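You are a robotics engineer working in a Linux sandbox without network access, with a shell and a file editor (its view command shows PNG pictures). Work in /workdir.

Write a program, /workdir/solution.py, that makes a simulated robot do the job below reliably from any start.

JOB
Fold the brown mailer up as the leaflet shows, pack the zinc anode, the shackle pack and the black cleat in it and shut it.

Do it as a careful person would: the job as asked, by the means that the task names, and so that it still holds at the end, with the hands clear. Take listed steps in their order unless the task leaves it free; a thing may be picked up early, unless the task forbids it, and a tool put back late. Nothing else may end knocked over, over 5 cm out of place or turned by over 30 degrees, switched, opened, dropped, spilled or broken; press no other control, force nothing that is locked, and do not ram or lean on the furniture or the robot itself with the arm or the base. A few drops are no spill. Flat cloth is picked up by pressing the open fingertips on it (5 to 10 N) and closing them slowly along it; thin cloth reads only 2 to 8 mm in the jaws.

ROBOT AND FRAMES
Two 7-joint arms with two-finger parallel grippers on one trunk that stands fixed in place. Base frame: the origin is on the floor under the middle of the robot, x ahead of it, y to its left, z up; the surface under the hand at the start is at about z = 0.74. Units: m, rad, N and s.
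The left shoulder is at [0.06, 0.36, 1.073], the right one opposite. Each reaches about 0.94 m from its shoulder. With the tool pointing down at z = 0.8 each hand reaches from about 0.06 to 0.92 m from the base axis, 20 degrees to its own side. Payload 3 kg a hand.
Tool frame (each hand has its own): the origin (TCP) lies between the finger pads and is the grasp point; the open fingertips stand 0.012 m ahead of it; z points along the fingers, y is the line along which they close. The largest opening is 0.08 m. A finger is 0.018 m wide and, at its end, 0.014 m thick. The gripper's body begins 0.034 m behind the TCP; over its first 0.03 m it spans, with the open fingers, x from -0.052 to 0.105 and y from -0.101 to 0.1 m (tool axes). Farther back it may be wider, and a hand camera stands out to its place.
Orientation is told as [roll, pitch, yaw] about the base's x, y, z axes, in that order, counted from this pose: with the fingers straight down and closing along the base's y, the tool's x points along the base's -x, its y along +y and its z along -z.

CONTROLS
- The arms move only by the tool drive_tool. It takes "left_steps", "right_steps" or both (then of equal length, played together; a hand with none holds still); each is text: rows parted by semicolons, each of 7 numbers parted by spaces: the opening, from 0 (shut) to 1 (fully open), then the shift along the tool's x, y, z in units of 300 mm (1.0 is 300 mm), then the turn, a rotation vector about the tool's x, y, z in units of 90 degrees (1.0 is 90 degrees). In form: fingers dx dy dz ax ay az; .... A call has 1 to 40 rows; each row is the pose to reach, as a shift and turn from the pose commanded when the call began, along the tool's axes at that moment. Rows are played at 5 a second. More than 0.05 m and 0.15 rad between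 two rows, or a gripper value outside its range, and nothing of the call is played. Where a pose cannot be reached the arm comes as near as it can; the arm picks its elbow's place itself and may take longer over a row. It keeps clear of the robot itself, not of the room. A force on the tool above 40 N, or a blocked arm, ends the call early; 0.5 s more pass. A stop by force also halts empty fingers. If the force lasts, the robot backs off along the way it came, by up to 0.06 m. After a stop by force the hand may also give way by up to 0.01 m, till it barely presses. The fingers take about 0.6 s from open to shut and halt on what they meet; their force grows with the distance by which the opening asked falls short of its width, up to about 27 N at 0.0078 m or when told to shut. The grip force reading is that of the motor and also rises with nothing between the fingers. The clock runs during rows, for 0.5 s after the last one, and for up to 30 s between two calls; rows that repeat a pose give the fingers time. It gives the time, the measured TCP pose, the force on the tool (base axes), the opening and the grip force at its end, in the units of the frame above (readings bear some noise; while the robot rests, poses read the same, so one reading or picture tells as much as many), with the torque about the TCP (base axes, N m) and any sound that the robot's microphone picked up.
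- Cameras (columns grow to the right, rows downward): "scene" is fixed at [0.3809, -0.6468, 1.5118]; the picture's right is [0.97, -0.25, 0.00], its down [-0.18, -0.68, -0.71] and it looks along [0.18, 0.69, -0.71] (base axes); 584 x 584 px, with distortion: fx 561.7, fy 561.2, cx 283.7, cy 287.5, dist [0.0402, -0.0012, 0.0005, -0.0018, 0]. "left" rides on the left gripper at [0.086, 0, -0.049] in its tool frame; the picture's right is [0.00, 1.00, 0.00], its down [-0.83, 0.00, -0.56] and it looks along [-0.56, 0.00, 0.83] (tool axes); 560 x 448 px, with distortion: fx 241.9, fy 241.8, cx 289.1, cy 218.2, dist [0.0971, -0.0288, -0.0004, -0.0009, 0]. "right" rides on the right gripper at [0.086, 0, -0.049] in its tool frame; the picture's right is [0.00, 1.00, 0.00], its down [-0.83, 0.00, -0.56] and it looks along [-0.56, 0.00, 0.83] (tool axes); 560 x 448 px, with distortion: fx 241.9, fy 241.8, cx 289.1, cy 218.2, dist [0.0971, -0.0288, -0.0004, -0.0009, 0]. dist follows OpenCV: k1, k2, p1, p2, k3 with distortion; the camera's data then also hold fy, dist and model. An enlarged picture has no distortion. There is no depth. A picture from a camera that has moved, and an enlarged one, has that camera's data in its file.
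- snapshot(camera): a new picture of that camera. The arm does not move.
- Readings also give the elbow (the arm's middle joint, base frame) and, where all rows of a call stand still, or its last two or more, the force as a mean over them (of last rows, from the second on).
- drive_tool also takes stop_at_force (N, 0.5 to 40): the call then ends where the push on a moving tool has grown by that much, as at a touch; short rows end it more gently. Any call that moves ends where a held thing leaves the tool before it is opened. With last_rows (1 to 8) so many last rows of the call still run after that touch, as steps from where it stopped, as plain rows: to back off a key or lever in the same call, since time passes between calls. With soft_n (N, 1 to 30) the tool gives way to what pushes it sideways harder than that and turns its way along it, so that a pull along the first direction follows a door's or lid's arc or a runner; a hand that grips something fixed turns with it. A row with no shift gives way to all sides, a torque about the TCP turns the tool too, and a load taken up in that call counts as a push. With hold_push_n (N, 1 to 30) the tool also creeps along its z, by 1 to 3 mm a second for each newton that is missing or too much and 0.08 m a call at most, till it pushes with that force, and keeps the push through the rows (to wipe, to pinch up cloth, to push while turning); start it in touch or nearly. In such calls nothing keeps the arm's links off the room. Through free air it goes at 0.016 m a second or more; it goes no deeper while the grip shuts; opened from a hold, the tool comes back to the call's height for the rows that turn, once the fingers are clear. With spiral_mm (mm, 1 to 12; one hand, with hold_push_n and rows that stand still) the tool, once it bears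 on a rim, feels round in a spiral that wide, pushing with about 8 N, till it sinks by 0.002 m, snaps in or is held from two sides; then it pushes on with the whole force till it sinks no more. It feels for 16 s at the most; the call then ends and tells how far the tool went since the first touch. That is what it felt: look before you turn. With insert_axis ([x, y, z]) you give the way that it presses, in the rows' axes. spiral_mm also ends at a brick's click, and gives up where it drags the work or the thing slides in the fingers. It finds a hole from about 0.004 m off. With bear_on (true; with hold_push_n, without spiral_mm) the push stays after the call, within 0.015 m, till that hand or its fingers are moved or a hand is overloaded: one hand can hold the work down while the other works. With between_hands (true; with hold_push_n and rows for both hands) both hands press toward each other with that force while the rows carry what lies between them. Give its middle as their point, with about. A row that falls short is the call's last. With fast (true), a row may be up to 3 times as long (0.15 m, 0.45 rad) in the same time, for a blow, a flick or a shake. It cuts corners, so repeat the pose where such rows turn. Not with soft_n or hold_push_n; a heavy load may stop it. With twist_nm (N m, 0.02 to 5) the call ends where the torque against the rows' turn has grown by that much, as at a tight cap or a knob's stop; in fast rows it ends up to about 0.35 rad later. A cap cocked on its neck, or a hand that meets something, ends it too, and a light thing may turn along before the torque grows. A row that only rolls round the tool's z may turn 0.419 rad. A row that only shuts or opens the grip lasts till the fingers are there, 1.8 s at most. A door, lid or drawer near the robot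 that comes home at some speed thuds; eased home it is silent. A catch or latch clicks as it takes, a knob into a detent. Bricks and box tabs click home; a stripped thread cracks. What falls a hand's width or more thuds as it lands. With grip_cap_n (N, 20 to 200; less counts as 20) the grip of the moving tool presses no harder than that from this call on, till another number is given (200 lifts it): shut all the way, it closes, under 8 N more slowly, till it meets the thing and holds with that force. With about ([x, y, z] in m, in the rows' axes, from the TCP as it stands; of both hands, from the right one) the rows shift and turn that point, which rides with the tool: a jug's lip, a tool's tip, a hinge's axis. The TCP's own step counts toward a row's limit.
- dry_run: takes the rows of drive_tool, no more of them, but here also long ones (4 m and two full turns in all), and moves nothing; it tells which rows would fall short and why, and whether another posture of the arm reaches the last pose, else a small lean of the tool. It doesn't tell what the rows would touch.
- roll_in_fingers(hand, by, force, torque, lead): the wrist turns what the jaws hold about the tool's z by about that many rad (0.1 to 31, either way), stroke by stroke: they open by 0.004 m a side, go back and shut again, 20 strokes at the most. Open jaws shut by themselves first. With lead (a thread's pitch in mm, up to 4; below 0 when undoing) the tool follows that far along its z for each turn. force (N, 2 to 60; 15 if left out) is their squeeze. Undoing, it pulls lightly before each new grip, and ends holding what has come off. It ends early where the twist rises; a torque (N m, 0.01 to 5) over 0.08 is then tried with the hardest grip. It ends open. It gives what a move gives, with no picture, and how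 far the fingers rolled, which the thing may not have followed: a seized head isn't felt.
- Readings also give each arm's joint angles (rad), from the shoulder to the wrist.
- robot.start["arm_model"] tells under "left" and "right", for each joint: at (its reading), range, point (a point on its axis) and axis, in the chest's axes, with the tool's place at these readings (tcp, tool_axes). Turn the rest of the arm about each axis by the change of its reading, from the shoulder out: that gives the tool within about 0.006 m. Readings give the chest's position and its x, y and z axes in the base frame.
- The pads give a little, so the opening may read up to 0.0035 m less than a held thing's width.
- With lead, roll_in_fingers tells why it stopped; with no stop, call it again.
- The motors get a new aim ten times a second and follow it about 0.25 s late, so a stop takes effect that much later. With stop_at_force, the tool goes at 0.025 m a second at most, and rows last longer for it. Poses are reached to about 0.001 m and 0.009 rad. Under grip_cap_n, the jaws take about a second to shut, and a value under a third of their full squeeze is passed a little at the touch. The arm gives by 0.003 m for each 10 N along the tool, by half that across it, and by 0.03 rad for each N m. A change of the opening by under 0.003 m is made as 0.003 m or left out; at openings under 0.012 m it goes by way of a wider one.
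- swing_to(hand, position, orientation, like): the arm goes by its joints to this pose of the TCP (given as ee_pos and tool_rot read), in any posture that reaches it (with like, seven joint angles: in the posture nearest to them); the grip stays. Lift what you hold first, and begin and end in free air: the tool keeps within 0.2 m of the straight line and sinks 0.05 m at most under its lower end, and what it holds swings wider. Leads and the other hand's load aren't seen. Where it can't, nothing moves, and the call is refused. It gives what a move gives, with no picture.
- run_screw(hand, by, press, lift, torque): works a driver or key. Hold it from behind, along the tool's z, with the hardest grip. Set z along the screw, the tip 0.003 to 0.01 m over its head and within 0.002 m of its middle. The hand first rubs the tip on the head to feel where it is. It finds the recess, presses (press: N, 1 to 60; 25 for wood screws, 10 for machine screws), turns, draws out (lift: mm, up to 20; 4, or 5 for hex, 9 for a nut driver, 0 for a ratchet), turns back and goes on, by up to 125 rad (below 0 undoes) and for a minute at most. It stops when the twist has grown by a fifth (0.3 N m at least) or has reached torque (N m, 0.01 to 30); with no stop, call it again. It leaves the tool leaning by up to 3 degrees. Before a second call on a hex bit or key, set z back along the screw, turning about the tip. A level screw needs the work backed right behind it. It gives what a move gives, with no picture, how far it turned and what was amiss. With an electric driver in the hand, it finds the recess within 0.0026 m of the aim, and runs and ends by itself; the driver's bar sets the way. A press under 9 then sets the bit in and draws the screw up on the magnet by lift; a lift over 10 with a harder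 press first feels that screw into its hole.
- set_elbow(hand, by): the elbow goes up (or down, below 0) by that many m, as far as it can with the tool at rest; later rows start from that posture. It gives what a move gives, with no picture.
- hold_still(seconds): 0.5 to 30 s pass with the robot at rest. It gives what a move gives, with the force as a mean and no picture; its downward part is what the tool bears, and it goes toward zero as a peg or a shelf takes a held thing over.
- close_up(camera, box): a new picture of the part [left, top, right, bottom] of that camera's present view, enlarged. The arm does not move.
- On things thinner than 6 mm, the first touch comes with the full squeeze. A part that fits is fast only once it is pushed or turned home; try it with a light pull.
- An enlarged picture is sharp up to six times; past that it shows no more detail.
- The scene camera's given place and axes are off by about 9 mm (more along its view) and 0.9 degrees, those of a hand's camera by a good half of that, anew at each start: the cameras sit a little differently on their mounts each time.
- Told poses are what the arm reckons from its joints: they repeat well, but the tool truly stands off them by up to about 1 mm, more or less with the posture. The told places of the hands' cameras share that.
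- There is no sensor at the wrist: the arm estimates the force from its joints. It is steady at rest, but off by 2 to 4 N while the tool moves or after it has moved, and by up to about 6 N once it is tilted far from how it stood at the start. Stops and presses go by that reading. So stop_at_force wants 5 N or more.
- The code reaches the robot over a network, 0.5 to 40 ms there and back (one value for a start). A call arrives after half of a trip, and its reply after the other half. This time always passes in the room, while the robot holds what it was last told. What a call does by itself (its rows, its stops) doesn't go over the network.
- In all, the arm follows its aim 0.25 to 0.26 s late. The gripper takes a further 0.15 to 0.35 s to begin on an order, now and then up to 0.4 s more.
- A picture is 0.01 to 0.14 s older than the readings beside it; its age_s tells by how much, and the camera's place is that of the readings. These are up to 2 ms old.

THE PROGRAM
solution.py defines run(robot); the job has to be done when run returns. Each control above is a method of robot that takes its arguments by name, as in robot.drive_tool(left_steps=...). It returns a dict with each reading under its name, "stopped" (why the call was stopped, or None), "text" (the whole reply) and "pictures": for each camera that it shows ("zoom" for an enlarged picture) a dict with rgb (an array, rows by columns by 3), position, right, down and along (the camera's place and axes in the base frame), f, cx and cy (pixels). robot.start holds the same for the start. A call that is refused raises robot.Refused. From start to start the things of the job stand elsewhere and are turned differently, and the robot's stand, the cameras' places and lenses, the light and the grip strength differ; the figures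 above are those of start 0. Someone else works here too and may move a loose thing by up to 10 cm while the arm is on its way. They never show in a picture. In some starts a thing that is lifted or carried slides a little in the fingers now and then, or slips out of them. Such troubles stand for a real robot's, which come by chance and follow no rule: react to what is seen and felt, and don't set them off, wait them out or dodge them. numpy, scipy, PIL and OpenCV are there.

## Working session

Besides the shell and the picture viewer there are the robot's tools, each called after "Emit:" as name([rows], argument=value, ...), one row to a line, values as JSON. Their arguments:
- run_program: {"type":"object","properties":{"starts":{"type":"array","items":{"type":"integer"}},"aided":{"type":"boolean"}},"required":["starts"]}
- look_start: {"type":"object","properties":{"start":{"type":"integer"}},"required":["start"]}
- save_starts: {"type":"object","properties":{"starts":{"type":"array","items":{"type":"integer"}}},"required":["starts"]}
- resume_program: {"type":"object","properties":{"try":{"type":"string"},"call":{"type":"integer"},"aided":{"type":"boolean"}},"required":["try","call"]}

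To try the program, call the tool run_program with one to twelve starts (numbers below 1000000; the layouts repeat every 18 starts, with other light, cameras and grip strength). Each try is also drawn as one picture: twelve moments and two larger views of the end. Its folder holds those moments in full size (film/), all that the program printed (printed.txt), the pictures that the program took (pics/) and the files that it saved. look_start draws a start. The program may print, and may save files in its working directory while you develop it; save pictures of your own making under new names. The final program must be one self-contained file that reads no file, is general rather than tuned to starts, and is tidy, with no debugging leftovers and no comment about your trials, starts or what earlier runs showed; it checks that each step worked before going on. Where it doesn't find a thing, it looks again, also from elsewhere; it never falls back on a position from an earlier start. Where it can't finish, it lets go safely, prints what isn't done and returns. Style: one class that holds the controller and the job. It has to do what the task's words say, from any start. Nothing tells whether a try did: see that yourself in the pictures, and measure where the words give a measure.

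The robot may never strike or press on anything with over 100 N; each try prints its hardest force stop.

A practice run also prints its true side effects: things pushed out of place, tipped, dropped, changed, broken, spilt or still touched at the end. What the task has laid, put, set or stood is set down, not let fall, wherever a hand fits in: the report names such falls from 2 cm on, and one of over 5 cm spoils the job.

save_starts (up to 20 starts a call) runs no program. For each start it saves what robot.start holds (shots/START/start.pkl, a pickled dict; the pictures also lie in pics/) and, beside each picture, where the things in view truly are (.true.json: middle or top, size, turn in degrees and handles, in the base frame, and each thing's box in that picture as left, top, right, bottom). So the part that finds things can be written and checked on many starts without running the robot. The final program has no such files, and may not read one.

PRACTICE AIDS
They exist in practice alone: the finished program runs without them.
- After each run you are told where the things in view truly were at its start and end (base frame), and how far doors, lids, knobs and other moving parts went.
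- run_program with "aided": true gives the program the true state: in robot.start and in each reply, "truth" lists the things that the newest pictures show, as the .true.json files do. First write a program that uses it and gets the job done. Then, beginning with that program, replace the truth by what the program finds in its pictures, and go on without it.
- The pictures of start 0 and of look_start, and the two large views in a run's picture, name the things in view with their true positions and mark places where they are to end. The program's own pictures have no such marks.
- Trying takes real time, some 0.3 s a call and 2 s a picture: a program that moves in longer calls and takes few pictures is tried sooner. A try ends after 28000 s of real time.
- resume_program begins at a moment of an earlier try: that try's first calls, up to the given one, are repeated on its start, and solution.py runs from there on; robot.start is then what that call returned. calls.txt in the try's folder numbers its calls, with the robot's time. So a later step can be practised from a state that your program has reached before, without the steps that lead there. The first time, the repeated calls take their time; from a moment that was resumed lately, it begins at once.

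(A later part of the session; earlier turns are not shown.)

Emit:
run_program(starts=[54,55,56,57,58,61,63,65])

```text
start 54: the program ran to its end; ended at 880 s after 410 calls; force stops 0; side effects: none; picture: runs/057_start54/film.png
truly, at the start (base frame, m): brown mailer middle [0.576, 0.077, 0.741], turned -167.0 degrees; zinc anode middle [0.785, 0.22, 0.748], turned -169.0 degrees; brown mailer inside top [0.577, 0.073, 0.743], turned -167.0 degrees; shackle pack middle [0.643, -0.305, 0.748], turned 30.0 degrees; black cleat middle [0.457, 0.272, 0.748], turned -100.0 degrees; brown mailer front wall middle [0.556, 0.16, 0.741], turned to 0.0 degrees (shut 90.0, open 0.0); brown mailer left front ear middle [0.667, 0.185, 0.741], turned to -0.0 degrees (shut 90.0, open 0.0); brown mailer right front ear middle [0.446, 0.132, 0.741], turned to -0.0 degrees (shut 90.0, open 0.0); wing nut middle [0.565, 0.43, 0.751], turned -90.0 degrees; brown mailer right lid wing middle [0.513, -0.112, 0.741], turned to 0.0 degrees (shut 90.0, open 0.0); red pouring cup middle [0.705, 0.398, 0.77], turned -90.0 degrees; wing nut middle [0.625, 0.43, 0.751], turned -75.0 degrees; green fin core middle [0.474, 0.459, 0.749], turned -90.0 degrees; brown mailer left outer wall middle [0.698, 0.106, 0.741], turned to -0.0 degrees (shut 90.0, open 0.0); brown mailer right back ear middle [0.485, -0.031, 0.741], turned to 0.0 degrees (shut 90.0, open 0.0); brown mailer tuck flap middle [0.634, -0.166, 0.741], turned to -0.0 degrees (shut 90.0, open 0.0)
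truly, at the end (base frame, m): brown mailer middle [0.543, -0.021, 0.741], turned -92.0 degrees; black cleat middle [0.551, 0.02, 0.751], turned -2.0 degrees; green fin core middle [0.474, 0.459, 0.749], turned -90.0 degrees; wing nut middle [0.565, 0.43, 0.751], turned -90.0 degrees; brown mailer right wall top middle [0.539, -0.112, 0.805], turned to 81.8 degrees (shut 90.0, open 0.0); brown mailer right outer wall middle [0.539, -0.115, 0.773], turned to 89.6 degrees (shut 90.0, open 0.0); wing nut middle [0.625, 0.43, 0.751], turned -75.0 degrees; brown mailer right lid wing middle [0.541, -0.102, 0.78], turned to 92.7 degrees (shut 90.0, open 0.0); brown mailer left wall top middle [0.547, 0.069, 0.805], turned to 80.9 degrees (shut 90.0, open 0.0); brass bush middle [0.56, 0.525, 0.749], turned -90.0 degrees; red pouring cup middle [0.705, 0.398, 0.77], turned -90.0 degrees; glass cloth middle [0.525, -0.586, 0.757], its own corners [[0.6, -0.536, 0.743], [0.566, -0.656, 0.741], [0.592, -0.696, 0.758], [0.391, -0.526, 0.742]], 33% lying open; brown mailer left inner wall middle [0.547, 0.065, 0.775], turned to 98.4 degrees (shut 90.0, open 0.0); brass bush middle [0.615, 0.525, 0.749], turned -90.0 degrees; white vent tube middle [0.705, 0.452, 0.775], turned -90.0 degrees; brown mailer lid middle [0.544, -0.021, 0.803], turned to 90.2 degrees (shut 90.0, open 0.0)
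truly, parts that move: brown mailer front wall turns from 90 (shut) to 0 (open) degrees: 0 at the start, -0.1 to 140.9 on the way, 89.4 at the end; brown mailer left front ear turns from 90 (shut) to 0 (open) degrees: -0 at the start, -12.4 to 149.7 on the way, 89.5 at the end; brown mailer right front ear turns from 90 (shut) to 0 (open) degrees: -0 at the start, -12.4 to 148 on the way, 89.5 at the end; brown mailer right lid wing turns from 90 (shut) to 0 (open) degrees: 0 at the start, -0.7 to 159.6 on the way, 92.7 at the end; brown mailer left outer wall turns from 90 (shut) to 0 (open) degrees: -0 at the start, -0 to 90.4 on the way, 89.6 at the end; brown mailer right back ear turns from 90 (shut) to 0 (open) degrees: 0 at the start, -5 to 138.5 on the way, 89.5 at the end; brown mailer tuck flap turns from 90 (shut) to 0 (open) degrees: -0 at the start, -0.8 to 113.9 on the way, 89.4 at the end; brown mailer lid turns from 90 (shut) to 0 (open) degrees: -0 at the start, -0.9 to 90.2 on the way, 90.2 at the end
The mailer is folded, packed and shut.

start 55: the program ran to its end; ended at 909 s after 429 calls; force stops 0; side effects: none; picture: runs/057_start55/film.png
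truly, at the start (base frame, m): brown mailer middle [0.666, -0.016, 0.741], turned 145.0 degrees; zinc anode middle [0.575, 0.281, 0.748], turned -118.0 degrees; brown mailer inside top [0.664, -0.019, 0.743], turned 145.0 degrees; shackle pack middle [0.653, -0.292, 0.748], turned -103.0 degrees; black cleat middle [0.752, 0.227, 0.748], turned -107.0 degrees; brown mailer tuck flap middle [0.522, -0.22, 0.741], turned to -0.0 degrees (shut 90.0, open 0.0); brown mailer left lid wing middle [0.654, -0.215, 0.741], turned to 0.0 degrees (shut 90.0, open 0.0); brown mailer lid middle [0.568, -0.154, 0.741], turned to -0.0 degrees (shut 90.0, open 0.0); brown mailer left back ear middle [0.71, -0.15, 0.741], turned to 0.0 degrees (shut 90.0, open 0.0); brown mailer back wall middle [0.616, -0.086, 0.741], turned to -0.0 degrees (shut 90.0, open 0.0); brown mailer right lid wing middle [0.482, -0.093, 0.741], turned to 0.0 degrees (shut 90.0, open 0.0); wing nut middle [0.615, 0.43, 0.751], turned -90.0 degrees; green fin core middle [0.524, 0.459, 0.749], turned -90.0 degrees; wing nut middle [0.675, 0.43, 0.751], turned -75.0 degrees; brown mailer right back ear middle [0.525, -0.019, 0.741], turned to 0.0 degrees (shut 90.0, open 0.0); brown mailer left outer wall middle [0.768, -0.088, 0.741], turned to -0.0 degrees (shut 90.0, open 0.0)
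truly, at the end (base frame, m): black cleat middle [0.551, 0.025, 0.751], turned -2.0 degrees; green fin core middle [0.524, 0.459, 0.749], turned -90.0 degrees; brown mailer right wall top middle [0.54, -0.109, 0.805], turned to 81.3 degrees (shut 90.0, open 0.0); wing nut middle [0.615, 0.431, 0.751], turned -89.0 degrees; brown mailer right outer wall middle [0.54, -0.113, 0.773], turned to 89.6 degrees (shut 90.0, open 0.0); brown mailer right lid wing middle [0.541, -0.1, 0.78], turned to 92.3 degrees (shut 90.0, open 0.0); brown mailer left wall top middle [0.546, 0.071, 0.805], turned to 81.6 degrees (shut 90.0, open 0.0); wing nut middle [0.675, 0.43, 0.751], turned -75.0 degrees; brass bush middle [0.61, 0.525, 0.749], turned -90.0 degrees; brown mailer lid middle [0.543, -0.019, 0.803], turned to 90.2 degrees (shut 90.0, open 0.0); brown mailer front wall middle [0.489, -0.017, 0.773], turned to 89.4 degrees (shut 90.0, open 0.0); brass bush middle [0.665, 0.525, 0.749], turned -90.0 degrees; red pouring cup middle [0.755, 0.398, 0.77], turned -90.0 degrees; white vent tube middle [0.755, 0.452, 0.775], turned -90.0 degrees; brown mailer back wall middle [0.596, -0.021, 0.773], turned to 91.0 degrees (shut 90.0, open 0.0)
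truly, parts that move: brown mailer tuck flap turns from 90 (shut) to 0 (open) degrees: -0 at the start, -0.4 to 119.7 on the way, 89.4 at the end; brown mailer left lid wing turns from 90 (shut) to 0 (open) degrees: 0 at the start, 0 to 165.4 on the way, 92.3 at the end; brown mailer lid turns from 90 (shut) to 0 (open) degrees: -0 at the start, -0.8 to 90.2 on the way, 90.2 at the end; brown mailer left back ear turns from 90 (shut) to 0 (open) degrees: 0 at the start, -6 to 139.9 on the way, 89.5 at the end; brown mailer back wall turns from 90 (shut) to 0 (open) degrees: -0 at the start, -0.1 to 138.7 on the way, 91 at the end; brown mailer right lid wing turns from 90 (shut) to 0 (open) degrees: 0 at the start, -0.8 to 165 on the way, 92.3 at the end; brown mailer right back ear turns from 90 (shut) to 0 (open) degrees: 0 at the start, -6 to 140.6 on the way, 89.5 at the end; brown mailer left outer wall turns from 90 (shut) to 0 (open) degrees: -0 at the start, -0.1 to 90.4 on the way, 89.6 at the end
The mailer is folded, packed and shut.

start 56: the program ran to its end; ended at 844 s after 391 calls; force stops 0; side effects: none; picture: runs/057_start56/film.png
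truly, at the start (base frame, m): brown mailer middle [0.521, 0.029, 0.741], turned -100.0 degrees; zinc anode middle [0.654, 0.373, 0.748], turned -168.0 degrees; brown mailer inside top [0.525, 0.028, 0.743], turned -100.0 degrees; shackle pack middle [0.542, -0.297, 0.748], turned 14.0 degrees; black cleat middle [0.456, 0.307, 0.748], turned 122.0 degrees; brown mailer left inner wall middle [0.555, 0.22, 0.741], turned to 0.0 degrees (shut 90.0, open 0.0); brown mailer left front ear middle [0.458, 0.156, 0.741], turned to -0.0 degrees (shut 90.0, open 0.0); brown mailer left wall top middle [0.549, 0.186, 0.741], turned to 0.0 degrees (shut 90.0, open 0.0); brown mailer right wall top middle [0.494, -0.128, 0.741], turned to 0.0 degrees (shut 90.0, open 0.0); brown mailer right inner wall middle [0.488, -0.162, 0.741], turned to 0.0 degrees (shut 90.0, open 0.0); brown mailer right outer wall middle [0.5, -0.094, 0.741], turned to -0.0 degrees (shut 90.0, open 0.0); brown mailer right back ear middle [0.584, -0.098, 0.741], turned to 0.0 degrees (shut 90.0, open 0.0); brown mailer left outer wall middle [0.543, 0.152, 0.741], turned to -0.0 degrees (shut 90.0, open 0.0); brown mailer right lid wing middle [0.67, -0.104, 0.741], turned to 0.0 degrees (shut 90.0, open 0.0); brown mailer right front ear middle [0.419, -0.068, 0.741], turned to -0.0 degrees (shut 90.0, open 0.0); brown mailer back wall middle [0.606, 0.014, 0.741], turned to -0.0 degrees (shut 90.0, open 0.0)
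truly, at the end (base frame, m): brown mailer middle [0.543, 0.051, 0.741], turned -91.0 degrees; black cleat middle [0.551, 0.093, 0.751], turned 178.0 degrees; brown mailer left wall top middle [0.545, 0.141, 0.805], turned to 81.7 degrees (shut 90.0, open 0.0); glass cloth middle [0.525, -0.486, 0.757], its own corners [[0.6, -0.436, 0.743], [0.566, -0.556, 0.741], [0.592, -0.596, 0.758], [0.391, -0.426, 0.742]], 33% lying open; brown mailer left outer wall middle [0.545, 0.144, 0.773], turned to 89.6 degrees (shut 90.0, open 0.0); brown mailer left inner wall middle [0.545, 0.137, 0.775], turned to 97.6 degrees (shut 90.0, open 0.0); wing nut middle [0.565, 0.53, 0.751], turned -90.0 degrees; green fin core middle [0.474, 0.559, 0.749], turned -90.0 degrees; brown mailer lid middle [0.544, 0.051, 0.803], turned to 90.2 degrees (shut 90.0, open 0.0); brown mailer right wall top middle [0.541, -0.04, 0.805], turned to 83.4 degrees (shut 90.0, open 0.0); brown mailer front wall middle [0.489, 0.052, 0.773], turned to 89.4 degrees (shut 90.0, open 0.0); wing nut middle [0.625, 0.53, 0.751], turned -75.0 degrees; brown mailer right outer wall middle [0.541, -0.043, 0.773], turned to 89.6 degrees (shut 90.0, open 0.0); brown mailer right lid wing middle [0.542, -0.031, 0.78], turned to 91.4 degrees (shut 90.0, open 0.0); brown mailer right inner wall middle [0.541, -0.036, 0.774], turned to 95.9 degrees (shut 90.0, open 0.0); red pouring cup middle [0.705, 0.498, 0.77], turned -90.0 degrees
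truly, parts that move: brown mailer left inner wall turns from 90 (shut) to 0 (open) degrees: 0 at the start, -0.1 to 104.1 on the way, 97.6 at the end; brown mailer left front ear turns from 90 (shut) to 0 (open) degrees: -0 at the start, -11.5 to 149.4 on the way, 89.5 at the end; brown mailer left wall top turns from 90 (shut) to 0 (open) degrees: 0 at the start, 0 to 91.8 on the way, 81.7 at the end; brown mailer right wall top turns from 90 (shut) to 0 (open) degrees: 0 at the start, -0.4 to 98.3 on the way, 83.4 at the end; brown mailer right inner wall turns from 90 (shut) to 0 (open) degrees: 0 at the start, -0.4 to 100.6 on the way, 95.9 at the end; brown mailer right outer wall turns from 90 (shut) to 0 (open) degrees: -0 at the start, -1 to 89.7 on the way, 89.6 at the end; brown mailer right back ear turns from 90 (shut) to 0 (open) degrees: 0 at the start, -5.8 to 140.1 on the way, 89.5 at the end; brown mailer left outer wall turns from 90 (shut) to 0 (open) degrees: -0 at the start, -0 to 90.4 on the way, 89.6 at the end
The mailer is folded, packed and shut.

start 57: the program ran to its end; ended at 196 s after 137 calls; force stops 1, the hardest at 40 N; side effects: none; picture: runs/057_start57/film.png
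truly, at the start (base frame, m): brown mailer middle [0.503, -0.053, 0.741], turned -16.0 degrees; zinc anode middle [0.36, 0.155, 0.748], turned -118.0 degrees; brown mailer inside top [0.504, -0.049, 0.743], turned -16.0 degrees; shackle pack middle [0.372, -0.266, 0.748], turned -45.0 degrees; black cleat middle [0.446, 0.288, 0.748], turned 16.0 degrees; brown mailer right front ear middle [0.588, -0.166, 0.741], turned to -0.0 degrees (shut 90.0, open 0.0); brown mailer tuck flap middle [0.573, 0.187, 0.741], turned to -0.0 degrees (shut 90.0, open 0.0); brown mailer left lid wing middle [0.45, 0.14, 0.741], turned to 0.0 degrees (shut 90.0, open 0.0); brown mailer front wall middle [0.479, -0.135, 0.741], turned to 0.0 degrees (shut 90.0, open 0.0); brown mailer right outer wall middle [0.623, -0.088, 0.741], turned to -0.0 degrees (shut 90.0, open 0.0); brown mailer right wall top middle [0.656, -0.098, 0.741], turned to 0.0 degrees (shut 90.0, open 0.0); brown mailer right inner wall middle [0.689, -0.108, 0.741], turned to 0.0 degrees (shut 90.0, open 0.0); brown mailer lid middle [0.55, 0.11, 0.741], turned to -0.0 degrees (shut 90.0, open 0.0); red pouring cup middle [0.605, 0.398, 0.77], turned -90.0 degrees; brown mailer left back ear middle [0.417, 0.06, 0.741], turned to 0.0 degrees (shut 90.0, open 0.0); brown mailer back wall middle [0.527, 0.029, 0.741], turned to -0.0 degrees (shut 90.0, open 0.0)
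truly, at the end (base frame, m): brown mailer middle [0.341, -0.022, 0.742], turned -83.0 degrees; zinc anode middle [0.594, 0.27, 0.748], turned 0.0 degrees; brown mailer inside top [0.345, -0.022, 0.743], turned -83.0 degrees; shackle pack middle [0.409, -0.32, 0.748], turned 0.0 degrees; black cleat middle [0.419, 0.27, 0.748], turned 0.0 degrees; wing nut middle [0.465, 0.43, 0.751], turned -90.0 degrees; wing nut middle [0.525, 0.43, 0.751], turned -75.0 degrees; red pouring cup middle [0.605, 0.398, 0.77], turned -90.0 degrees; green fin core middle [0.374, 0.459, 0.749], turned -90.0 degrees; brown mailer right inner wall middle [0.365, -0.215, 0.742], turned to 0.0 degrees (shut 90.0, open 0.0); white vent tube middle [0.605, 0.452, 0.775], turned -90.0 degrees; brown mailer right wall top middle [0.361, -0.181, 0.742], turned to 0.3 degrees (shut 90.0, open 0.0); brass bush middle [0.46, 0.525, 0.749], turned -90.0 degrees; brass bush middle [0.515, 0.525, 0.749], turned -90.0 degrees; brown mailer left inner wall middle [0.318, 0.17, 0.742], turned to 0.2 degrees (shut 90.0, open 0.0); brown mailer right outer wall middle [0.357, -0.146, 0.742], turned to -0.0 degrees (shut 90.0, open 0.0)
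truly, parts that move: brown mailer right front ear turns from 90 (shut) to 0 (open) degrees: -0 at the start, -0 to 0.2 on the way, 0.2 at the end; brown mailer tuck flap turns from 90 (shut) to 0 (open) degrees: -0 at the start, -0 to -0 on the way, 0 at the end; brown mailer left lid wing turns from 90 (shut) to 0 (open) degrees: 0 at the start, 0 to 0.1 on the way, 0.1 at the end; brown mailer front wall turns from 90 (shut) to 0 (open) degrees: 0 at the start, 0 to 0 on the way, 0 at the end; brown mailer right outer wall turns from 90 (shut) to 0 (open) degrees: -0 at the start, -0 to -0 on the way, -0 at the end; brown mailer right wall top turns from 90 (shut) to 0 (open) degrees: 0 at the start, 0 to 0.3 on the way, 0.3 at the end; brown mailer right inner wall turns from 90 (shut) to 0 (open) degrees: 0 at the start, 0 to 0 on the way, 0 at the end; brown mailer lid turns from 90 (shut) to 0 (open) degrees: -0 at the start, -0 to -0 on the way, 0 at the end
Stopped, because the mailer was not found. Not done: raise the front wall; raise the back wall; turn in the right ears; turn in the left ears; lock the left side; lock the right side; pack the zinc anode; pack the shackle pack; pack the black cleat; fold the lid's right wing; fold the lid's left wing; shut the lid.

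start 58: the program ran to its end; ended at 904 s after 434 calls; force stops 0; side effects: none; picture: runs/057_start58/film.png
truly, at the start (base frame, m): brown mailer middle [0.549, -0.066, 0.741], turned -51.0 degrees; zinc anode middle [0.525, 0.265, 0.748], turned -14.0 degrees; brown mailer inside top [0.552, -0.064, 0.743], turned -51.0 degrees; shackle pack middle [0.518, -0.314, 0.748], turned -106.0 degrees; black cleat middle [0.48, 0.361, 0.748], turned -79.0 degrees; brown mailer right front ear middle [0.556, -0.208, 0.741], turned to -0.0 degrees (shut 90.0, open 0.0); brown mailer front wall middle [0.483, -0.12, 0.741], turned to 0.0 degrees (shut 90.0, open 0.0); brown mailer right outer wall middle [0.628, -0.163, 0.741], turned to -0.0 degrees (shut 90.0, open 0.0); brown mailer right wall top middle [0.651, -0.19, 0.741], turned to 0.0 degrees (shut 90.0, open 0.0); brown mailer right inner wall middle [0.672, -0.216, 0.741], turned to 0.0 degrees (shut 90.0, open 0.0); brown mailer left lid wing middle [0.613, 0.123, 0.741], turned to 0.0 degrees (shut 90.0, open 0.0); brown mailer left back ear middle [0.542, 0.075, 0.741], turned to 0.0 degrees (shut 90.0, open 0.0); brown mailer right back ear middle [0.686, -0.101, 0.741], turned to 0.0 degrees (shut 90.0, open 0.0); brown mailer left inner wall middle [0.426, 0.084, 0.741], turned to 0.0 degrees (shut 90.0, open 0.0); brown mailer left front ear middle [0.412, -0.032, 0.741], turned to -0.0 degrees (shut 90.0, open 0.0); brown mailer left wall top middle [0.447, 0.057, 0.741], turned to 0.0 degrees (shut 90.0, open 0.0)
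truly, at the end (base frame, m): brown mailer middle [0.544, 0.01, 0.741], turned -91.0 degrees; black cleat middle [0.554, 0.053, 0.751], turned -1.0 degrees; wing nut middle [0.515, 0.48, 0.751], turned -90.0 degrees; brown mailer left wall top middle [0.546, 0.1, 0.805], turned to 81.6 degrees (shut 90.0, open 0.0); green fin core middle [0.424, 0.509, 0.749], turned -90.0 degrees; glass cloth middle [0.475, -0.536, 0.757], its own corners [[0.55, -0.486, 0.743], [0.516, -0.606, 0.741], [0.542, -0.646, 0.758], [0.341, -0.476, 0.742]], 33% lying open; wing nut middle [0.575, 0.48, 0.751], turned -75.0 degrees; brown mailer right wall top middle [0.543, -0.08, 0.805], turned to 84.0 degrees (shut 90.0, open 0.0); brown mailer left outer wall middle [0.546, 0.103, 0.773], turned to 89.6 degrees (shut 90.0, open 0.0); red pouring cup middle [0.655, 0.448, 0.77], turned -90.0 degrees; brown mailer left lid wing middle [0.547, 0.091, 0.78], turned to 93.0 degrees (shut 90.0, open 0.0); brown mailer right outer wall middle [0.543, -0.084, 0.773], turned to 89.6 degrees (shut 90.0, open 0.0); white vent tube middle [0.655, 0.502, 0.775], turned -90.0 degrees; brass bush middle [0.51, 0.575, 0.749], turned -90.0 degrees; brass bush middle [0.565, 0.575, 0.749], turned -90.0 degrees; drilled block middle [0.655, 0.52, 0.749], turned -90.0 degrees
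truly, parts that move: brown mailer right front ear turns from 90 (shut) to 0 (open) degrees: -0 at the start, -12.5 to 150.5 on the way, 89.5 at the end; brown mailer front wall turns from 90 (shut) to 0 (open) degrees: 0 at the start, -0.1 to 140.9 on the way, 89.4 at the end; brown mailer right outer wall turns from 90 (shut) to 0 (open) degrees: -0 at the start, -1.1 to 90 on the way, 89.6 at the end; brown mailer right wall top turns from 90 (shut) to 0 (open) degrees: 0 at the start, -0.3 to 98.8 on the way, 84 at the end; brown mailer right inner wall turns from 90 (shut) to 0 (open) degrees: 0 at the start, 0 to 100.6 on the way, 95.3 at the end; brown mailer left lid wing turns from 90 (shut) to 0 (open) degrees: 0 at the start, 0 to 163.2 on the way, 93 at the end; brown mailer left back ear turns from 90 (shut) to 0 (open) degrees: 0 at the start, -5 to 140.2 on the way, 89.5 at the end; brown mailer right back ear turns from 90 (shut) to 0 (open) degrees: 0 at the start, -5 to 141 on the way, 89.5 at the end
The mailer is folded, packed and shut.

start 61: the program ran to its end; ended at 934 s after 433 calls; force stops 1, the hardest at 40 N; side effects: none; picture: runs/057_start61/film.png
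truly, at the start (base frame, m): brown mailer middle [0.474, 0.091, 0.741], turned -88.0 degrees; zinc anode middle [0.644, 0.358, 0.748], turned 114.0 degrees; brown mailer inside top [0.478, 0.091, 0.743], turned -88.0 degrees; shackle pack middle [0.714, -0.195, 0.748], turned 116.0 degrees; black cleat middle [0.738, 0.454, 0.748], turned 46.0 degrees; brown mailer right outer wall middle [0.478, -0.034, 0.741], turned to -0.0 degrees (shut 90.0, open 0.0); brown mailer right wall top middle [0.479, -0.069, 0.741], turned to 0.0 degrees (shut 90.0, open 0.0); brown mailer right inner wall middle [0.48, -0.103, 0.741], turned to 0.0 degrees (shut 90.0, open 0.0); brown mailer right back ear middle [0.561, -0.02, 0.741], turned to 0.0 degrees (shut 90.0, open 0.0); brown mailer right front ear middle [0.393, -0.026, 0.741], turned to -0.0 degrees (shut 90.0, open 0.0); brown mailer back wall middle [0.559, 0.094, 0.741], turned to -0.0 degrees (shut 90.0, open 0.0); brown mailer front wall middle [0.388, 0.088, 0.741], turned to -0.0 degrees (shut 90.0, open 0.0); brown mailer right lid wing middle [0.647, -0.008, 0.741], turned to 0.0 degrees (shut 90.0, open 0.0); brown mailer lid middle [0.643, 0.097, 0.741], turned to -0.0 degrees (shut 90.0, open 0.0); brown mailer left outer wall middle [0.469, 0.216, 0.741], turned to -0.0 degrees (shut 90.0, open 0.0); brown mailer left back ear middle [0.554, 0.208, 0.741], turned to 0.0 degrees (shut 90.0, open 0.0)
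truly, at the end (base frame, m): brown mailer middle [0.543, 0.05, 0.741], turned -90.0 degrees; zinc anode middle [0.547, 0.059, 0.751], turned -177.0 degrees; shackle pack middle [0.551, 0.015, 0.751], turned 0.0 degrees; black cleat middle [0.551, 0.093, 0.751], turned 0.0 degrees; glass cloth middle [0.525, -0.436, 0.757], its own corners [[0.6, -0.386, 0.743], [0.566, -0.506, 0.741], [0.592, -0.546, 0.758], [0.391, -0.376, 0.742]], 33% lying open; brown mailer left wall top middle [0.544, 0.14, 0.805], turned to 81.5 degrees (shut 90.0, open 0.0); brown mailer left lid wing middle [0.539, 0.131, 0.803], turned to 92.0 degrees (shut 90.0, open 0.0); brown mailer left outer wall middle [0.544, 0.143, 0.773], turned to 89.6 degrees (shut 90.0, open 0.0); brown mailer tuck flap middle [0.495, 0.05, 0.817], turned to 104.5 degrees (shut 90.0, open 0.0); brown mailer lid middle [0.547, 0.05, 0.825], turned to 66.4 degrees (shut 90.0, open 0.0); brown mailer right wall top middle [0.543, -0.04, 0.805], turned to 80.5 degrees (shut 90.0, open 0.0); brown mailer front wall middle [0.489, 0.05, 0.773], turned to 89.0 degrees (shut 90.0, open 0.0); brown mailer right lid wing middle [0.538, -0.031, 0.803], turned to 91.8 degrees (shut 90.0, open 0.0); brown mailer right outer wall middle [0.543, -0.044, 0.773], turned to 89.6 degrees (shut 90.0, open 0.0); wing nut middle [0.565, 0.58, 0.751], turned -90.0 degrees; pigment pot middle [0.725, -0.42, 0.76], turned -90.0 degrees
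truly, parts that move: brown mailer right outer wall turns from 90 (shut) to 0 (open) degrees: -0 at the start, -1.6 to 90.1 on the way, 89.6 at the end; brown mailer right wall top turns from 90 (shut) to 0 (open) degrees: 0 at the start, -0.3 to 99 on the way, 80.5 at the end; brown mailer right inner wall turns from 90 (shut) to 0 (open) degrees: 0 at the start, 0 to 109.4 on the way, 98.8 at the end; brown mailer right back ear turns from 90 (shut) to 0 (open) degrees: 0 at the start, -4.8 to 139.4 on the way, 89.5 at the end; brown mailer right front ear turns from 90 (shut) to 0 (open) degrees: -0 at the start, -11 to 149 on the way, 89.5 at the end; brown mailer back wall turns from 90 (shut) to 0 (open) degrees: -0 at the start, -0 to 137.9 on the way, 91.2 at the end; brown mailer front wall turns from 90 (shut) to 0 (open) degrees: -0 at the start, -0 to 140.2 on the way, 89 at the end; brown mailer right lid wing turns from 90 (shut) to 0 (open) degrees: 0 at the start, -0.7 to 161.8 on the way, 91.8 at the end
Stopped, because the tuck was missed. Not done: shut the lid.

start 63: the program ran to its end; ended at 907 s after 445 calls; force stops 1, the hardest at 40 N; side effects: none; picture: runs/057_start63/film.png
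truly, at the start (base frame, m): brown mailer middle [0.566, 0.165, 0.741], turned 172.0 degrees; zinc anode middle [0.475, 0.434, 0.748], turned 17.0 degrees; brown mailer inside top [0.565, 0.161, 0.743], turned 172.0 degrees; shackle pack middle [0.411, -0.134, 0.748], turned 6.0 degrees; black cleat middle [0.565, 0.358, 0.748], turned -46.0 degrees; brown mailer left lid wing middle [0.648, -0.017, 0.741], turned to 0.0 degrees (shut 90.0, open 0.0); brown mailer left back ear middle [0.668, 0.066, 0.741], turned to 0.0 degrees (shut 90.0, open 0.0); brown mailer lid middle [0.544, -0.003, 0.741], turned to -0.0 degrees (shut 90.0, open 0.0); brown mailer tuck flap middle [0.533, -0.083, 0.741], turned to -0.0 degrees (shut 90.0, open 0.0); brown mailer back wall middle [0.555, 0.08, 0.741], turned to -0.0 degrees (shut 90.0, open 0.0); mailer leaflet middle [0.903, 0.109, 0.873], turned -95.0 degrees; green fin core middle [0.424, 0.559, 0.749], turned -90.0 degrees; brown mailer left outer wall middle [0.69, 0.148, 0.741], turned to -0.0 degrees (shut 90.0, open 0.0); brown mailer left wall top middle [0.724, 0.144, 0.741], turned to 0.0 degrees (shut 90.0, open 0.0); brown mailer left inner wall middle [0.758, 0.139, 0.741], turned to 0.0 degrees (shut 90.0, open 0.0); wing nut middle [0.515, 0.53, 0.751], turned -90.0 degrees
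truly, at the end (base frame, m): black cleat middle [0.553, 0.096, 0.751], turned 0.0 degrees; brown mailer left wall top middle [0.545, 0.141, 0.805], turned to 82.7 degrees (shut 90.0, open 0.0); glass cloth middle [0.475, -0.486, 0.757], its own corners [[0.55, -0.436, 0.743], [0.516, -0.556, 0.741], [0.542, -0.596, 0.758], [0.341, -0.426, 0.742]], 33% lying open; brown mailer left outer wall middle [0.545, 0.144, 0.773], turned to 89.6 degrees (shut 90.0, open 0.0); brown mailer left lid wing middle [0.546, 0.132, 0.78], turned to 92.0 degrees (shut 90.0, open 0.0); brown mailer left inner wall middle [0.545, 0.137, 0.774], turned to 96.6 degrees (shut 90.0, open 0.0); wing nut middle [0.515, 0.53, 0.751], turned -90.0 degrees; green fin core middle [0.424, 0.559, 0.749], turned -90.0 degrees; wing nut middle [0.575, 0.53, 0.751], turned -75.0 degrees; brown mailer lid middle [0.546, 0.051, 0.803], turned to 90.1 degrees (shut 90.0, open 0.0); red pouring cup middle [0.655, 0.498, 0.77], turned -90.0 degrees; brown mailer right wall top middle [0.546, -0.039, 0.805], turned to 83.0 degrees (shut 90.0, open 0.0); pigment pot middle [0.675, -0.47, 0.76], turned -90.0 degrees; brown mailer tuck flap middle [0.494, 0.051, 0.774], turned to 89.5 degrees (shut 90.0, open 0.0); brown mailer front wall middle [0.491, 0.051, 0.773], turned to 89.3 degrees (shut 90.0, open 0.0); brown mailer right outer wall middle [0.546, -0.043, 0.773], turned to 89.6 degrees (shut 90.0, open 0.0)
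truly, parts that move: brown mailer left lid wing turns from 90 (shut) to 0 (open) degrees: 0 at the start, 0 to 157.8 on the way, 92 at the end; brown mailer left back ear turns from 90 (shut) to 0 (open) degrees: 0 at the start, -5.7 to 139 on the way, 89.5 at the end; brown mailer lid turns from 90 (shut) to 0 (open) degrees: -0 at the start, -0.9 to 90.1 on the way, 90.1 at the end; brown mailer tuck flap turns from 90 (shut) to 0 (open) degrees: -0 at the start, -0.8 to 115.5 on the way, 89.5 at the end; brown mailer back wall turns from 90 (shut) to 0 (open) degrees: -0 at the start, -0.1 to 138.5 on the way, 91.1 at the end; brown mailer left outer wall turns from 90 (shut) to 0 (open) degrees: -0 at the start, -0.1 to 90.4 on the way, 89.6 at the end; brown mailer left wall top turns from 90 (shut) to 0 (open) degrees: 0 at the start, 0 to 92.6 on the way, 82.7 at the end; brown mailer left inner wall turns from 90 (shut) to 0 (open) degrees: 0 at the start, 0 to 107.4 on the way, 96.6 at the end
The mailer is folded, packed and shut.

start 65: the program ran to its end; ended at 922 s after 440 calls; force stops 1, the hardest at 40 N; side effects: none; picture: runs/057_start65/film.png
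truly, at the start (base frame, m): brown mailer middle [0.493, 0.004, 0.741], turned -118.0 degrees; zinc anode middle [0.596, 0.254, 0.748], turned -46.0 degrees; brown mailer inside top [0.497, 0.002, 0.743], turned -118.0 degrees; shackle pack middle [0.499, -0.3, 0.748], turned -27.0 degrees; black cleat middle [0.695, 0.254, 0.748], turned 136.0 degrees; brown mailer left front ear middle [0.473, 0.144, 0.741], turned to -0.0 degrees (shut 90.0, open 0.0); brown mailer left inner wall middle [0.585, 0.175, 0.741], turned to 0.0 degrees (shut 90.0, open 0.0); brown mailer left wall top middle [0.569, 0.145, 0.741], turned to 0.0 degrees (shut 90.0, open 0.0); brown mailer left outer wall middle [0.552, 0.114, 0.741], turned to -0.0 degrees (shut 90.0, open 0.0); brown mailer right lid wing middle [0.593, -0.169, 0.741], turned to 0.0 degrees (shut 90.0, open 0.0); brown mailer right back ear middle [0.514, -0.136, 0.741], turned to 0.0 degrees (shut 90.0, open 0.0); brown mailer left back ear middle [0.621, 0.065, 0.741], turned to 0.0 degrees (shut 90.0, open 0.0); brown mailer front wall middle [0.418, 0.044, 0.741], turned to 0.0 degrees (shut 90.0, open 0.0); brown mailer right inner wall middle [0.402, -0.167, 0.741], turned to 0.0 degrees (shut 90.0, open 0.0); brown mailer right wall top middle [0.418, -0.137, 0.741], turned to 0.0 degrees (shut 90.0, open 0.0); brown mailer lid middle [0.643, -0.076, 0.741], turned to -0.0 degrees (shut 90.0, open 0.0)
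truly, at the end (base frame, m): black cleat middle [0.553, 0.055, 0.751], turned 177.0 degrees; wing nut middle [0.515, 0.48, 0.751], turned -90.0 degrees; green fin core middle [0.424, 0.509, 0.749], turned -90.0 degrees; glass cloth middle [0.475, -0.536, 0.757], its own corners [[0.55, -0.486, 0.743], [0.516, -0.606, 0.741], [0.542, -0.646, 0.758], [0.341, -0.476, 0.742]], 33% lying open; wing nut middle [0.575, 0.48, 0.751], turned -75.0 degrees; brown mailer right wall top middle [0.541, -0.078, 0.805], turned to 85.0 degrees (shut 90.0, open 0.0); red pouring cup middle [0.655, 0.448, 0.77], turned -90.0 degrees; brown mailer right outer wall middle [0.541, -0.081, 0.773], turned to 89.6 degrees (shut 90.0, open 0.0); white vent tube middle [0.655, 0.502, 0.775], turned -90.0 degrees; brown mailer right lid wing middle [0.542, -0.068, 0.78], turned to 93.4 degrees (shut 90.0, open 0.0); brass bush middle [0.51, 0.575, 0.749], turned -90.0 degrees; drilled block middle [0.655, 0.52, 0.749], turned -90.0 degrees; brown mailer lid middle [0.544, 0.012, 0.803], turned to 90.2 degrees (shut 90.0, open 0.0); pigment pot middle [0.675, -0.52, 0.76], turned -90.0 degrees; steel dowel middle [0.655, 0.55, 0.764], turned -90.0 degrees; brown mailer front wall middle [0.49, 0.014, 0.773], turned to 89.4 degrees (shut 90.0, open 0.0)
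truly, parts that move: brown mailer left front ear turns from 90 (shut) to 0 (open) degrees: -0 at the start, -12.4 to 150.8 on the way, 89.5 at the end; brown mailer left inner wall turns from 90 (shut) to 0 (open) degrees: 0 at the start, 0 to 109.8 on the way, 97.8 at the end; brown mailer left wall top turns from 90 (shut) to 0 (open) degrees: 0 at the start, 0 to 94.2 on the way, 81.5 at the end; brown mailer left outer wall turns from 90 (shut) to 0 (open) degrees: -0 at the start, -0 to 90.4 on the way, 89.6 at the end; brown mailer right lid wing turns from 90 (shut) to 0 (open) degrees: 0 at the start, -0.5 to 161 on the way, 93.4 at the end; brown mailer right back ear turns from 90 (shut) to 0 (open) degrees: 0 at the start, -5.6 to 139.7 on the way, 89.5 at the end; brown mailer left back ear turns from 90 (shut) to 0 (open) degrees: 0 at the start, -5.6 to 140.3 on the way, 89.5 at the end; brown mailer front wall turns from 90 (shut) to 0 (open) degrees: 0 at the start, 0 to 140.9 on the way, 89.4 at the end
The mailer is folded, packed and shut.
```

```bash
cd /workdir; tail -75 runs/057_start57/calls.txt | cut -c1-200; ls runs/057_start57/pics | tail -30
```

```text
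63 98.7 s drive_tool
64 98.7 s snapshot
65 101.3 s drive_tool
66 102.5 s swing_to
67 105.4 s swing_to
68 108.1 s drive_tool
69 109.9 s drive_tool
70 117.2 s drive_tool
71 118.4 s drive_tool
72 121.6 s drive_tool
73 124.5 s drive_tool
74 124.5 s snapshot
75 125.7 s drive_tool
76 125.8 s snapshot
77 127.2 s drive_tool
78 127.2 s snapshot
79 129.7 s drive_tool
80 129.7 s snapshot
81 131.3 s drive_tool
82 131.4 s snapshot
83 132.4 s drive_tool
84 133.7 s drive_tool
85 136.8 s drive_tool
86 139.8 s drive_tool
87 139.8 s snapshot
88 141.0 s drive_tool
89 141.0 s snapshot
90 142.5 s drive_tool
91 142.5 s snapshot
92 144.3 s drive_tool
93 144.4 s snapshot
94 146.0 s drive_tool
95 146.0 s snapshot
96 147.2 s drive_tool
97 148.5 s drive_tool
98 151.7 s drive_tool
99 154.6 s drive_tool
100 154.7 s snapshot
101 155.8 s drive_tool
102 155.9 s snapshot
103 157.3 s drive_tool
104 157.3 s snapshot
105 159.1 s drive_tool
106 159.2 s snapshot
107 160.8 s drive_tool
108 160.8 s snapshot
109 162.0 s drive_tool
110 163.3 s drive_tool
111 166.4 s drive_tool
112 169.4 s drive_tool
113 169.4 s snapshot
114 170.7 s drive_tool
115 170.7 s snapshot
116 172.1 s drive_tool
117 172.2 s snapshot
118 174.0 s drive_tool
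119 174.0 s snapshot
120 175.6 s drive_tool
121 175.6 s snapshot
122 176.8 s drive_tool
123 178.2 s drive_tool
124 181.5 s drive_tool
125 184.4 s drive_tool
126 184.4 s snapshot
127 185.6 s drive_tool
128 185.7 s snapshot
129 187.1 s drive_tool
130 187.1 s snapshot
131 188.9 s drive_tool
132 188.9 s snapshot
133 190.5 s drive_tool
134 190.6 s snapshot
135 191.8 s drive_tool
136 193.1 s drive_tool
137 196.2 s drive_tool
122_right.json
122_right.png
125_right.json
125_right.png
127_right.json
127_right.png
129_right.json
129_right.png
131_right.json
131_right.png
137_right.json
137_right.png
139_right.json
139_right.png
141_right.json
141_right.png
143_right.json
143_right.png
146_right.json
146_right.png
151_right.json
151_right.png
154_right.json
154_right.png
156_right.json
156_right.png
158_right.json
158_right.png
160_right.json
160_right.png
```

View /workdir/runs/057_start57/film.png

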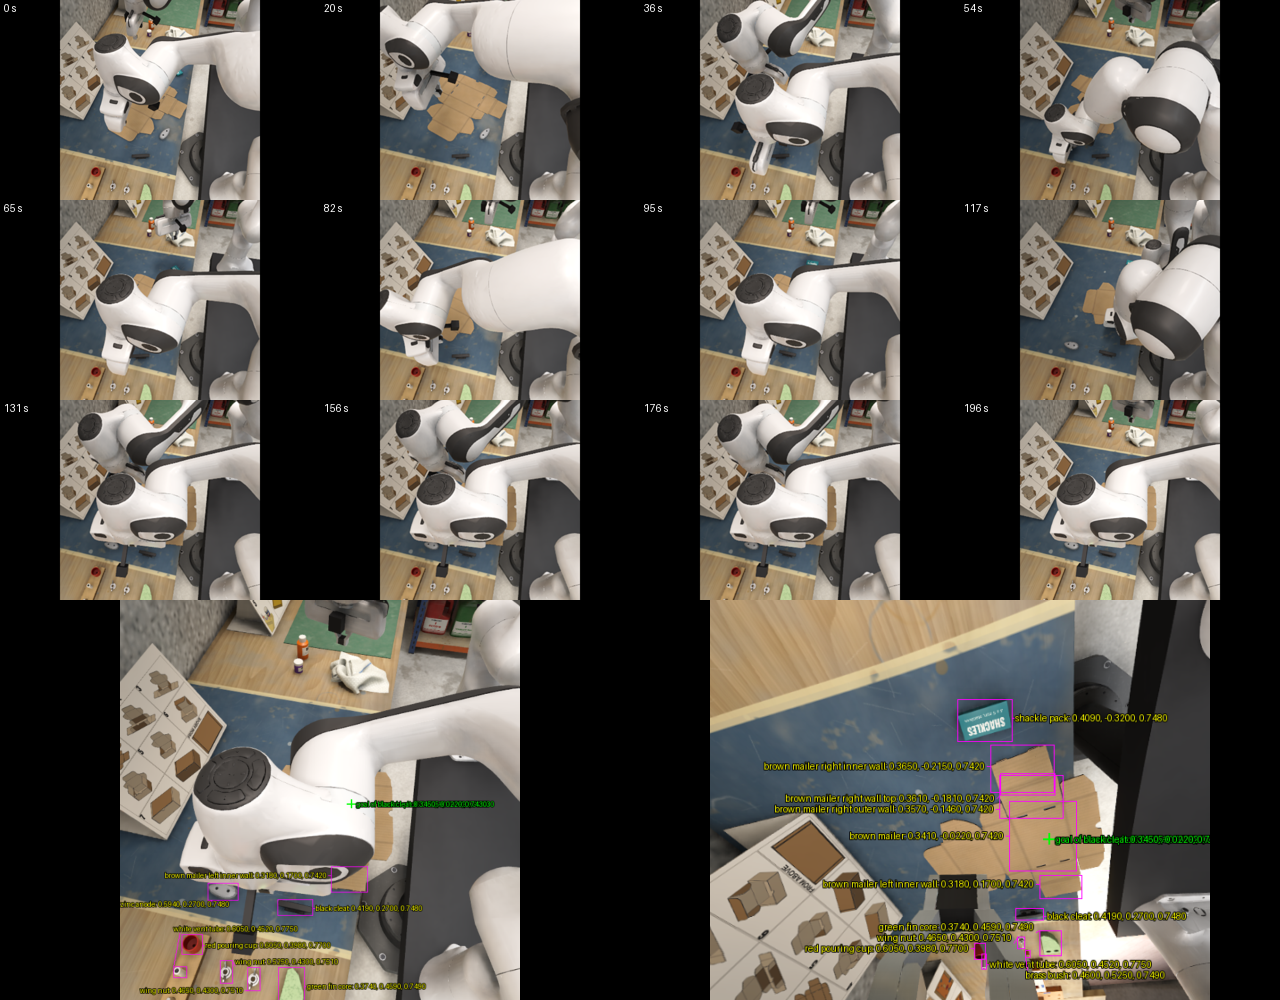

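View /workdir/runs/057_start61/film.png

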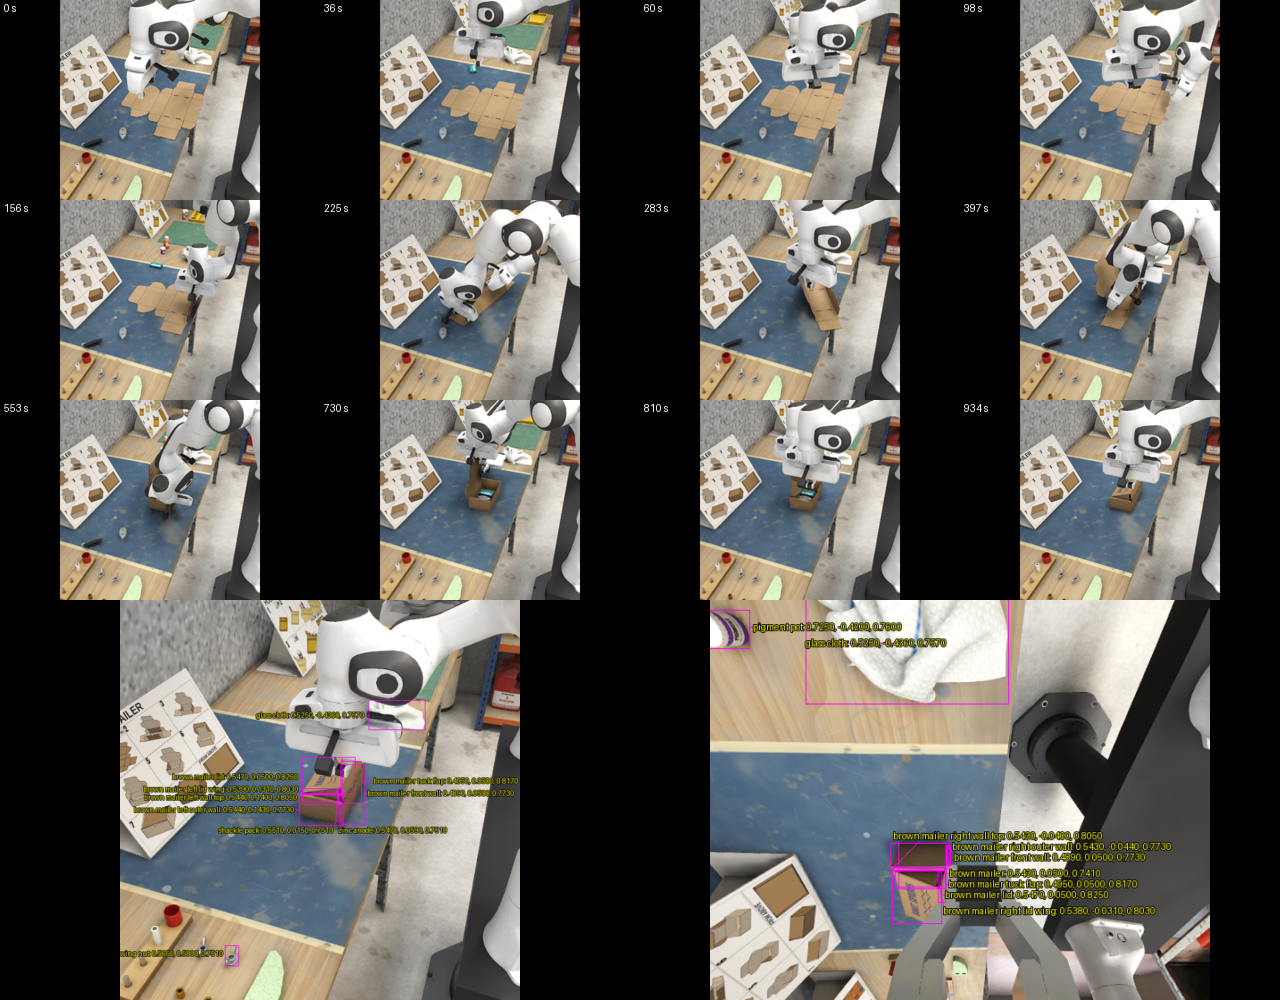

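```bash
cd /workdir; tail -110 runs/057_start61/calls.txt | tr '\n' ';' | sed 's/ s / /g; s/drive_tool/d/g'; echo; tail -40 runs/057_start58/calls.txt | tr '\n' ';' | sed 's/ s / /g; s/drive_tool/d/g'; ls runs/057_start61/pics | tail -30 | grep png; ls runs/057_start61/film; cat tools/l.sh tools/mk.sh
```

```text
324 719.2 d;325 720.1 d;326 724.7 d;327 725.9 d;328 730.5 hold_still;329 731.7 d;330 733.7 d;331 735.2 d;332 736.1 d;333 739.3 d;334 743.0 d;335 743.1 snapshot;336 746.5 d;337 747.9 swing_to;338 750.5 d;339 751.8 d;340 752.9 d;341 753.7 d;342 755.2 d;343 758.4 d;344 762.1 d;345 762.1 snapshot;346 764.8 d;347 766.1 swing_to;348 769.0 d;349 770.0 d;350 771.9 d;351 772.7 swing_to;352 775.9 d;353 776.8 d;354 781.4 d;355 782.7 d;356 787.2 hold_still;357 788.5 d;358 790.4 d;359 791.8 d;360 792.7 d;361 796.4 d;362 800.1 d;363 800.2 snapshot;364 803.0 d;365 804.4 swing_to;366 807.9 d;367 809.6 d;368 811.3 d;369 812.2 swing_to;370 814.4 d;371 815.5 d;372 816.6 d;373 817.4 d;374 818.1 d;375 818.9 d;376 820.0 d;377 821.5 d;378 822.7 d;379 826.6 d;380 829.2 hold_still;381 831.3 d;382 832.5 d;383 833.4 d;384 837.0 d;385 838.0 d;386 845.4 d;387 846.8 d;388 848.0 d;389 849.3 d;390 850.5 d;391 851.9 d;392 854.2 d;393 857.0 d;394 860.7 d;395 860.8 snapshot;396 863.6 d;397 865.1 swing_to;398 867.8 d;399 868.8 d;400 870.3 d;401 871.5 d;402 872.8 d;403 875.8 d;404 879.5 d;405 879.5 snapshot;406 882.4 d;407 883.8 swing_to;408 886.5 d;409 887.5 d;410 888.8 d;411 889.9 d;412 891.3 d;413 895.0 d;414 898.7 d;415 898.8 snapshot;416 901.8 d;417 904.0 swing_to;418 906.9 d;419 907.8 d;420 909.0 d;421 910.1 d;422 911.4 d;423 914.4 d;424 918.1 d;425 918.2 snapshot;426 921.0 d;427 922.4 swing_to;428 925.1 d;429 926.0 d;430 927.6 d;431 928.7 d;432 930.1 d;433 933.5 d;
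395 831.1 d;396 832.8 d;397 834.4 d;398 835.2 swing_to;399 837.5 d;400 838.7 d;401 839.8 d;402 840.5 d;403 841.2 d;404 842.0 d;405 843.3 d;406 844.8 d;407 846.1 d;408 850.1 d;409 852.6 hold_still;410 854.7 d;411 855.9 d;412 856.8 d;413 859.9 d;414 860.8 d;415 868.2 d;416 869.3 d;417 870.2 d;418 871.2 d;419 874.7 hold_still;420 876.3 d;421 877.2 d;422 878.4 d;423 879.1 d;424 879.8 d;425 886.4 hold_still;426 887.3 d;427 888.6 d;428 892.1 d;429 896.6 d;430 896.6 snapshot;431 899.4 d;432 901.4 d;433 901.4 snapshot;434 903.5 d;315_left.png
327_right.png
331_right.png
334_right.png
346_right.png
350_left.png
353_left.png
365_right.png
384_right.png
394_right.png
413_right.png
447_right.png
457_right.png
467_right.png
478_right.png
00_0s.png
01_36s.png
02_60s.png
03_98s.png
04_156s.png
05_225s.png
06_283s.png
07_397s.png
08_553s.png
09_730s.png
10_810s.png
11_934s.png
# l.sh run from to : log excerpt, compact
sed -n "/STEP $2 /,/STEP $3 /p" runs/$1/log.txt | sed -E 's/ (LBe|LFe|RBe|RFe|Low|Row)=(89|90)//g; s/; the commanded pose.*//; s/ (Liw|Riw)=9[4-9] / /g; s/ (Lwt|Rwt)=8[0-6] / /g' | cut -c1-${4:-190}
cd /workdir; cat fin/[a-e].py fin/dev.py > solution.py; cat >> solution.py; python3 -c "import ast;ast.parse(open('solution.py').read())"
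```

```bash
cd /workdir; ls tools; cat runs/057_start61/pics/413_right.json; cat tools/job_res* 2>/dev/null | head -30; tail -2 runs/056_start53/states.txt
```

```text
base.py
des.py
ed.py
fake.py
final.sh
geo.py
handview.py
job_full.py
kin.py
l.sh
last.sh
mk.sh
model.py
mont.py
opt.py
p.sh
rand.py
replay.py
s.sh
sim.py
tile.py
tops.py
vis.py
{"position": [0.5123, 0.0504, 1.1196], "right": [0.0008, 1.0, -0.001], "down": [0.9694, -0.0005, 0.2459], "along": [0.2459, -0.0012, -0.9694], "f": 241.9, "cx": 289.1, "cy": 218.2, "fy": 241.8, "dist": [0.0971, -0.0288, -0.0004, -0.0009, 0], "model": "radial", "age_s": 0.02}#385 STEP 12 shut the lid
{'t': 836.9, 'edge': 0.331, 'lane': -0.02, 'mat': [-0.406, 0.33], 'leaflet': [0.811, -0.04125, -4.0], 'centre': [0.54403, -0.02186], 'yaw': -91.20364, 'standing': True, 'cleared': ['zinc anode', 'black cleat', 'shackle pack'], 'shape': 'RIM', 'mount': {-1: [-0.00628, -0.00238, -0.00032, -0.00039, -0.00877, 0.00398], 1: [0.00094, -0.00282, -0.016, 0.00681, 0.00208, 0.00191]}, 'places': {'zinc anode': [0.53816, -0.01449, 179.5039], 'shackle pack': [0.53728, -0.05743, 179.25533], 'black cleat': [0.53822, 0.01938, 179.38237]}}
```

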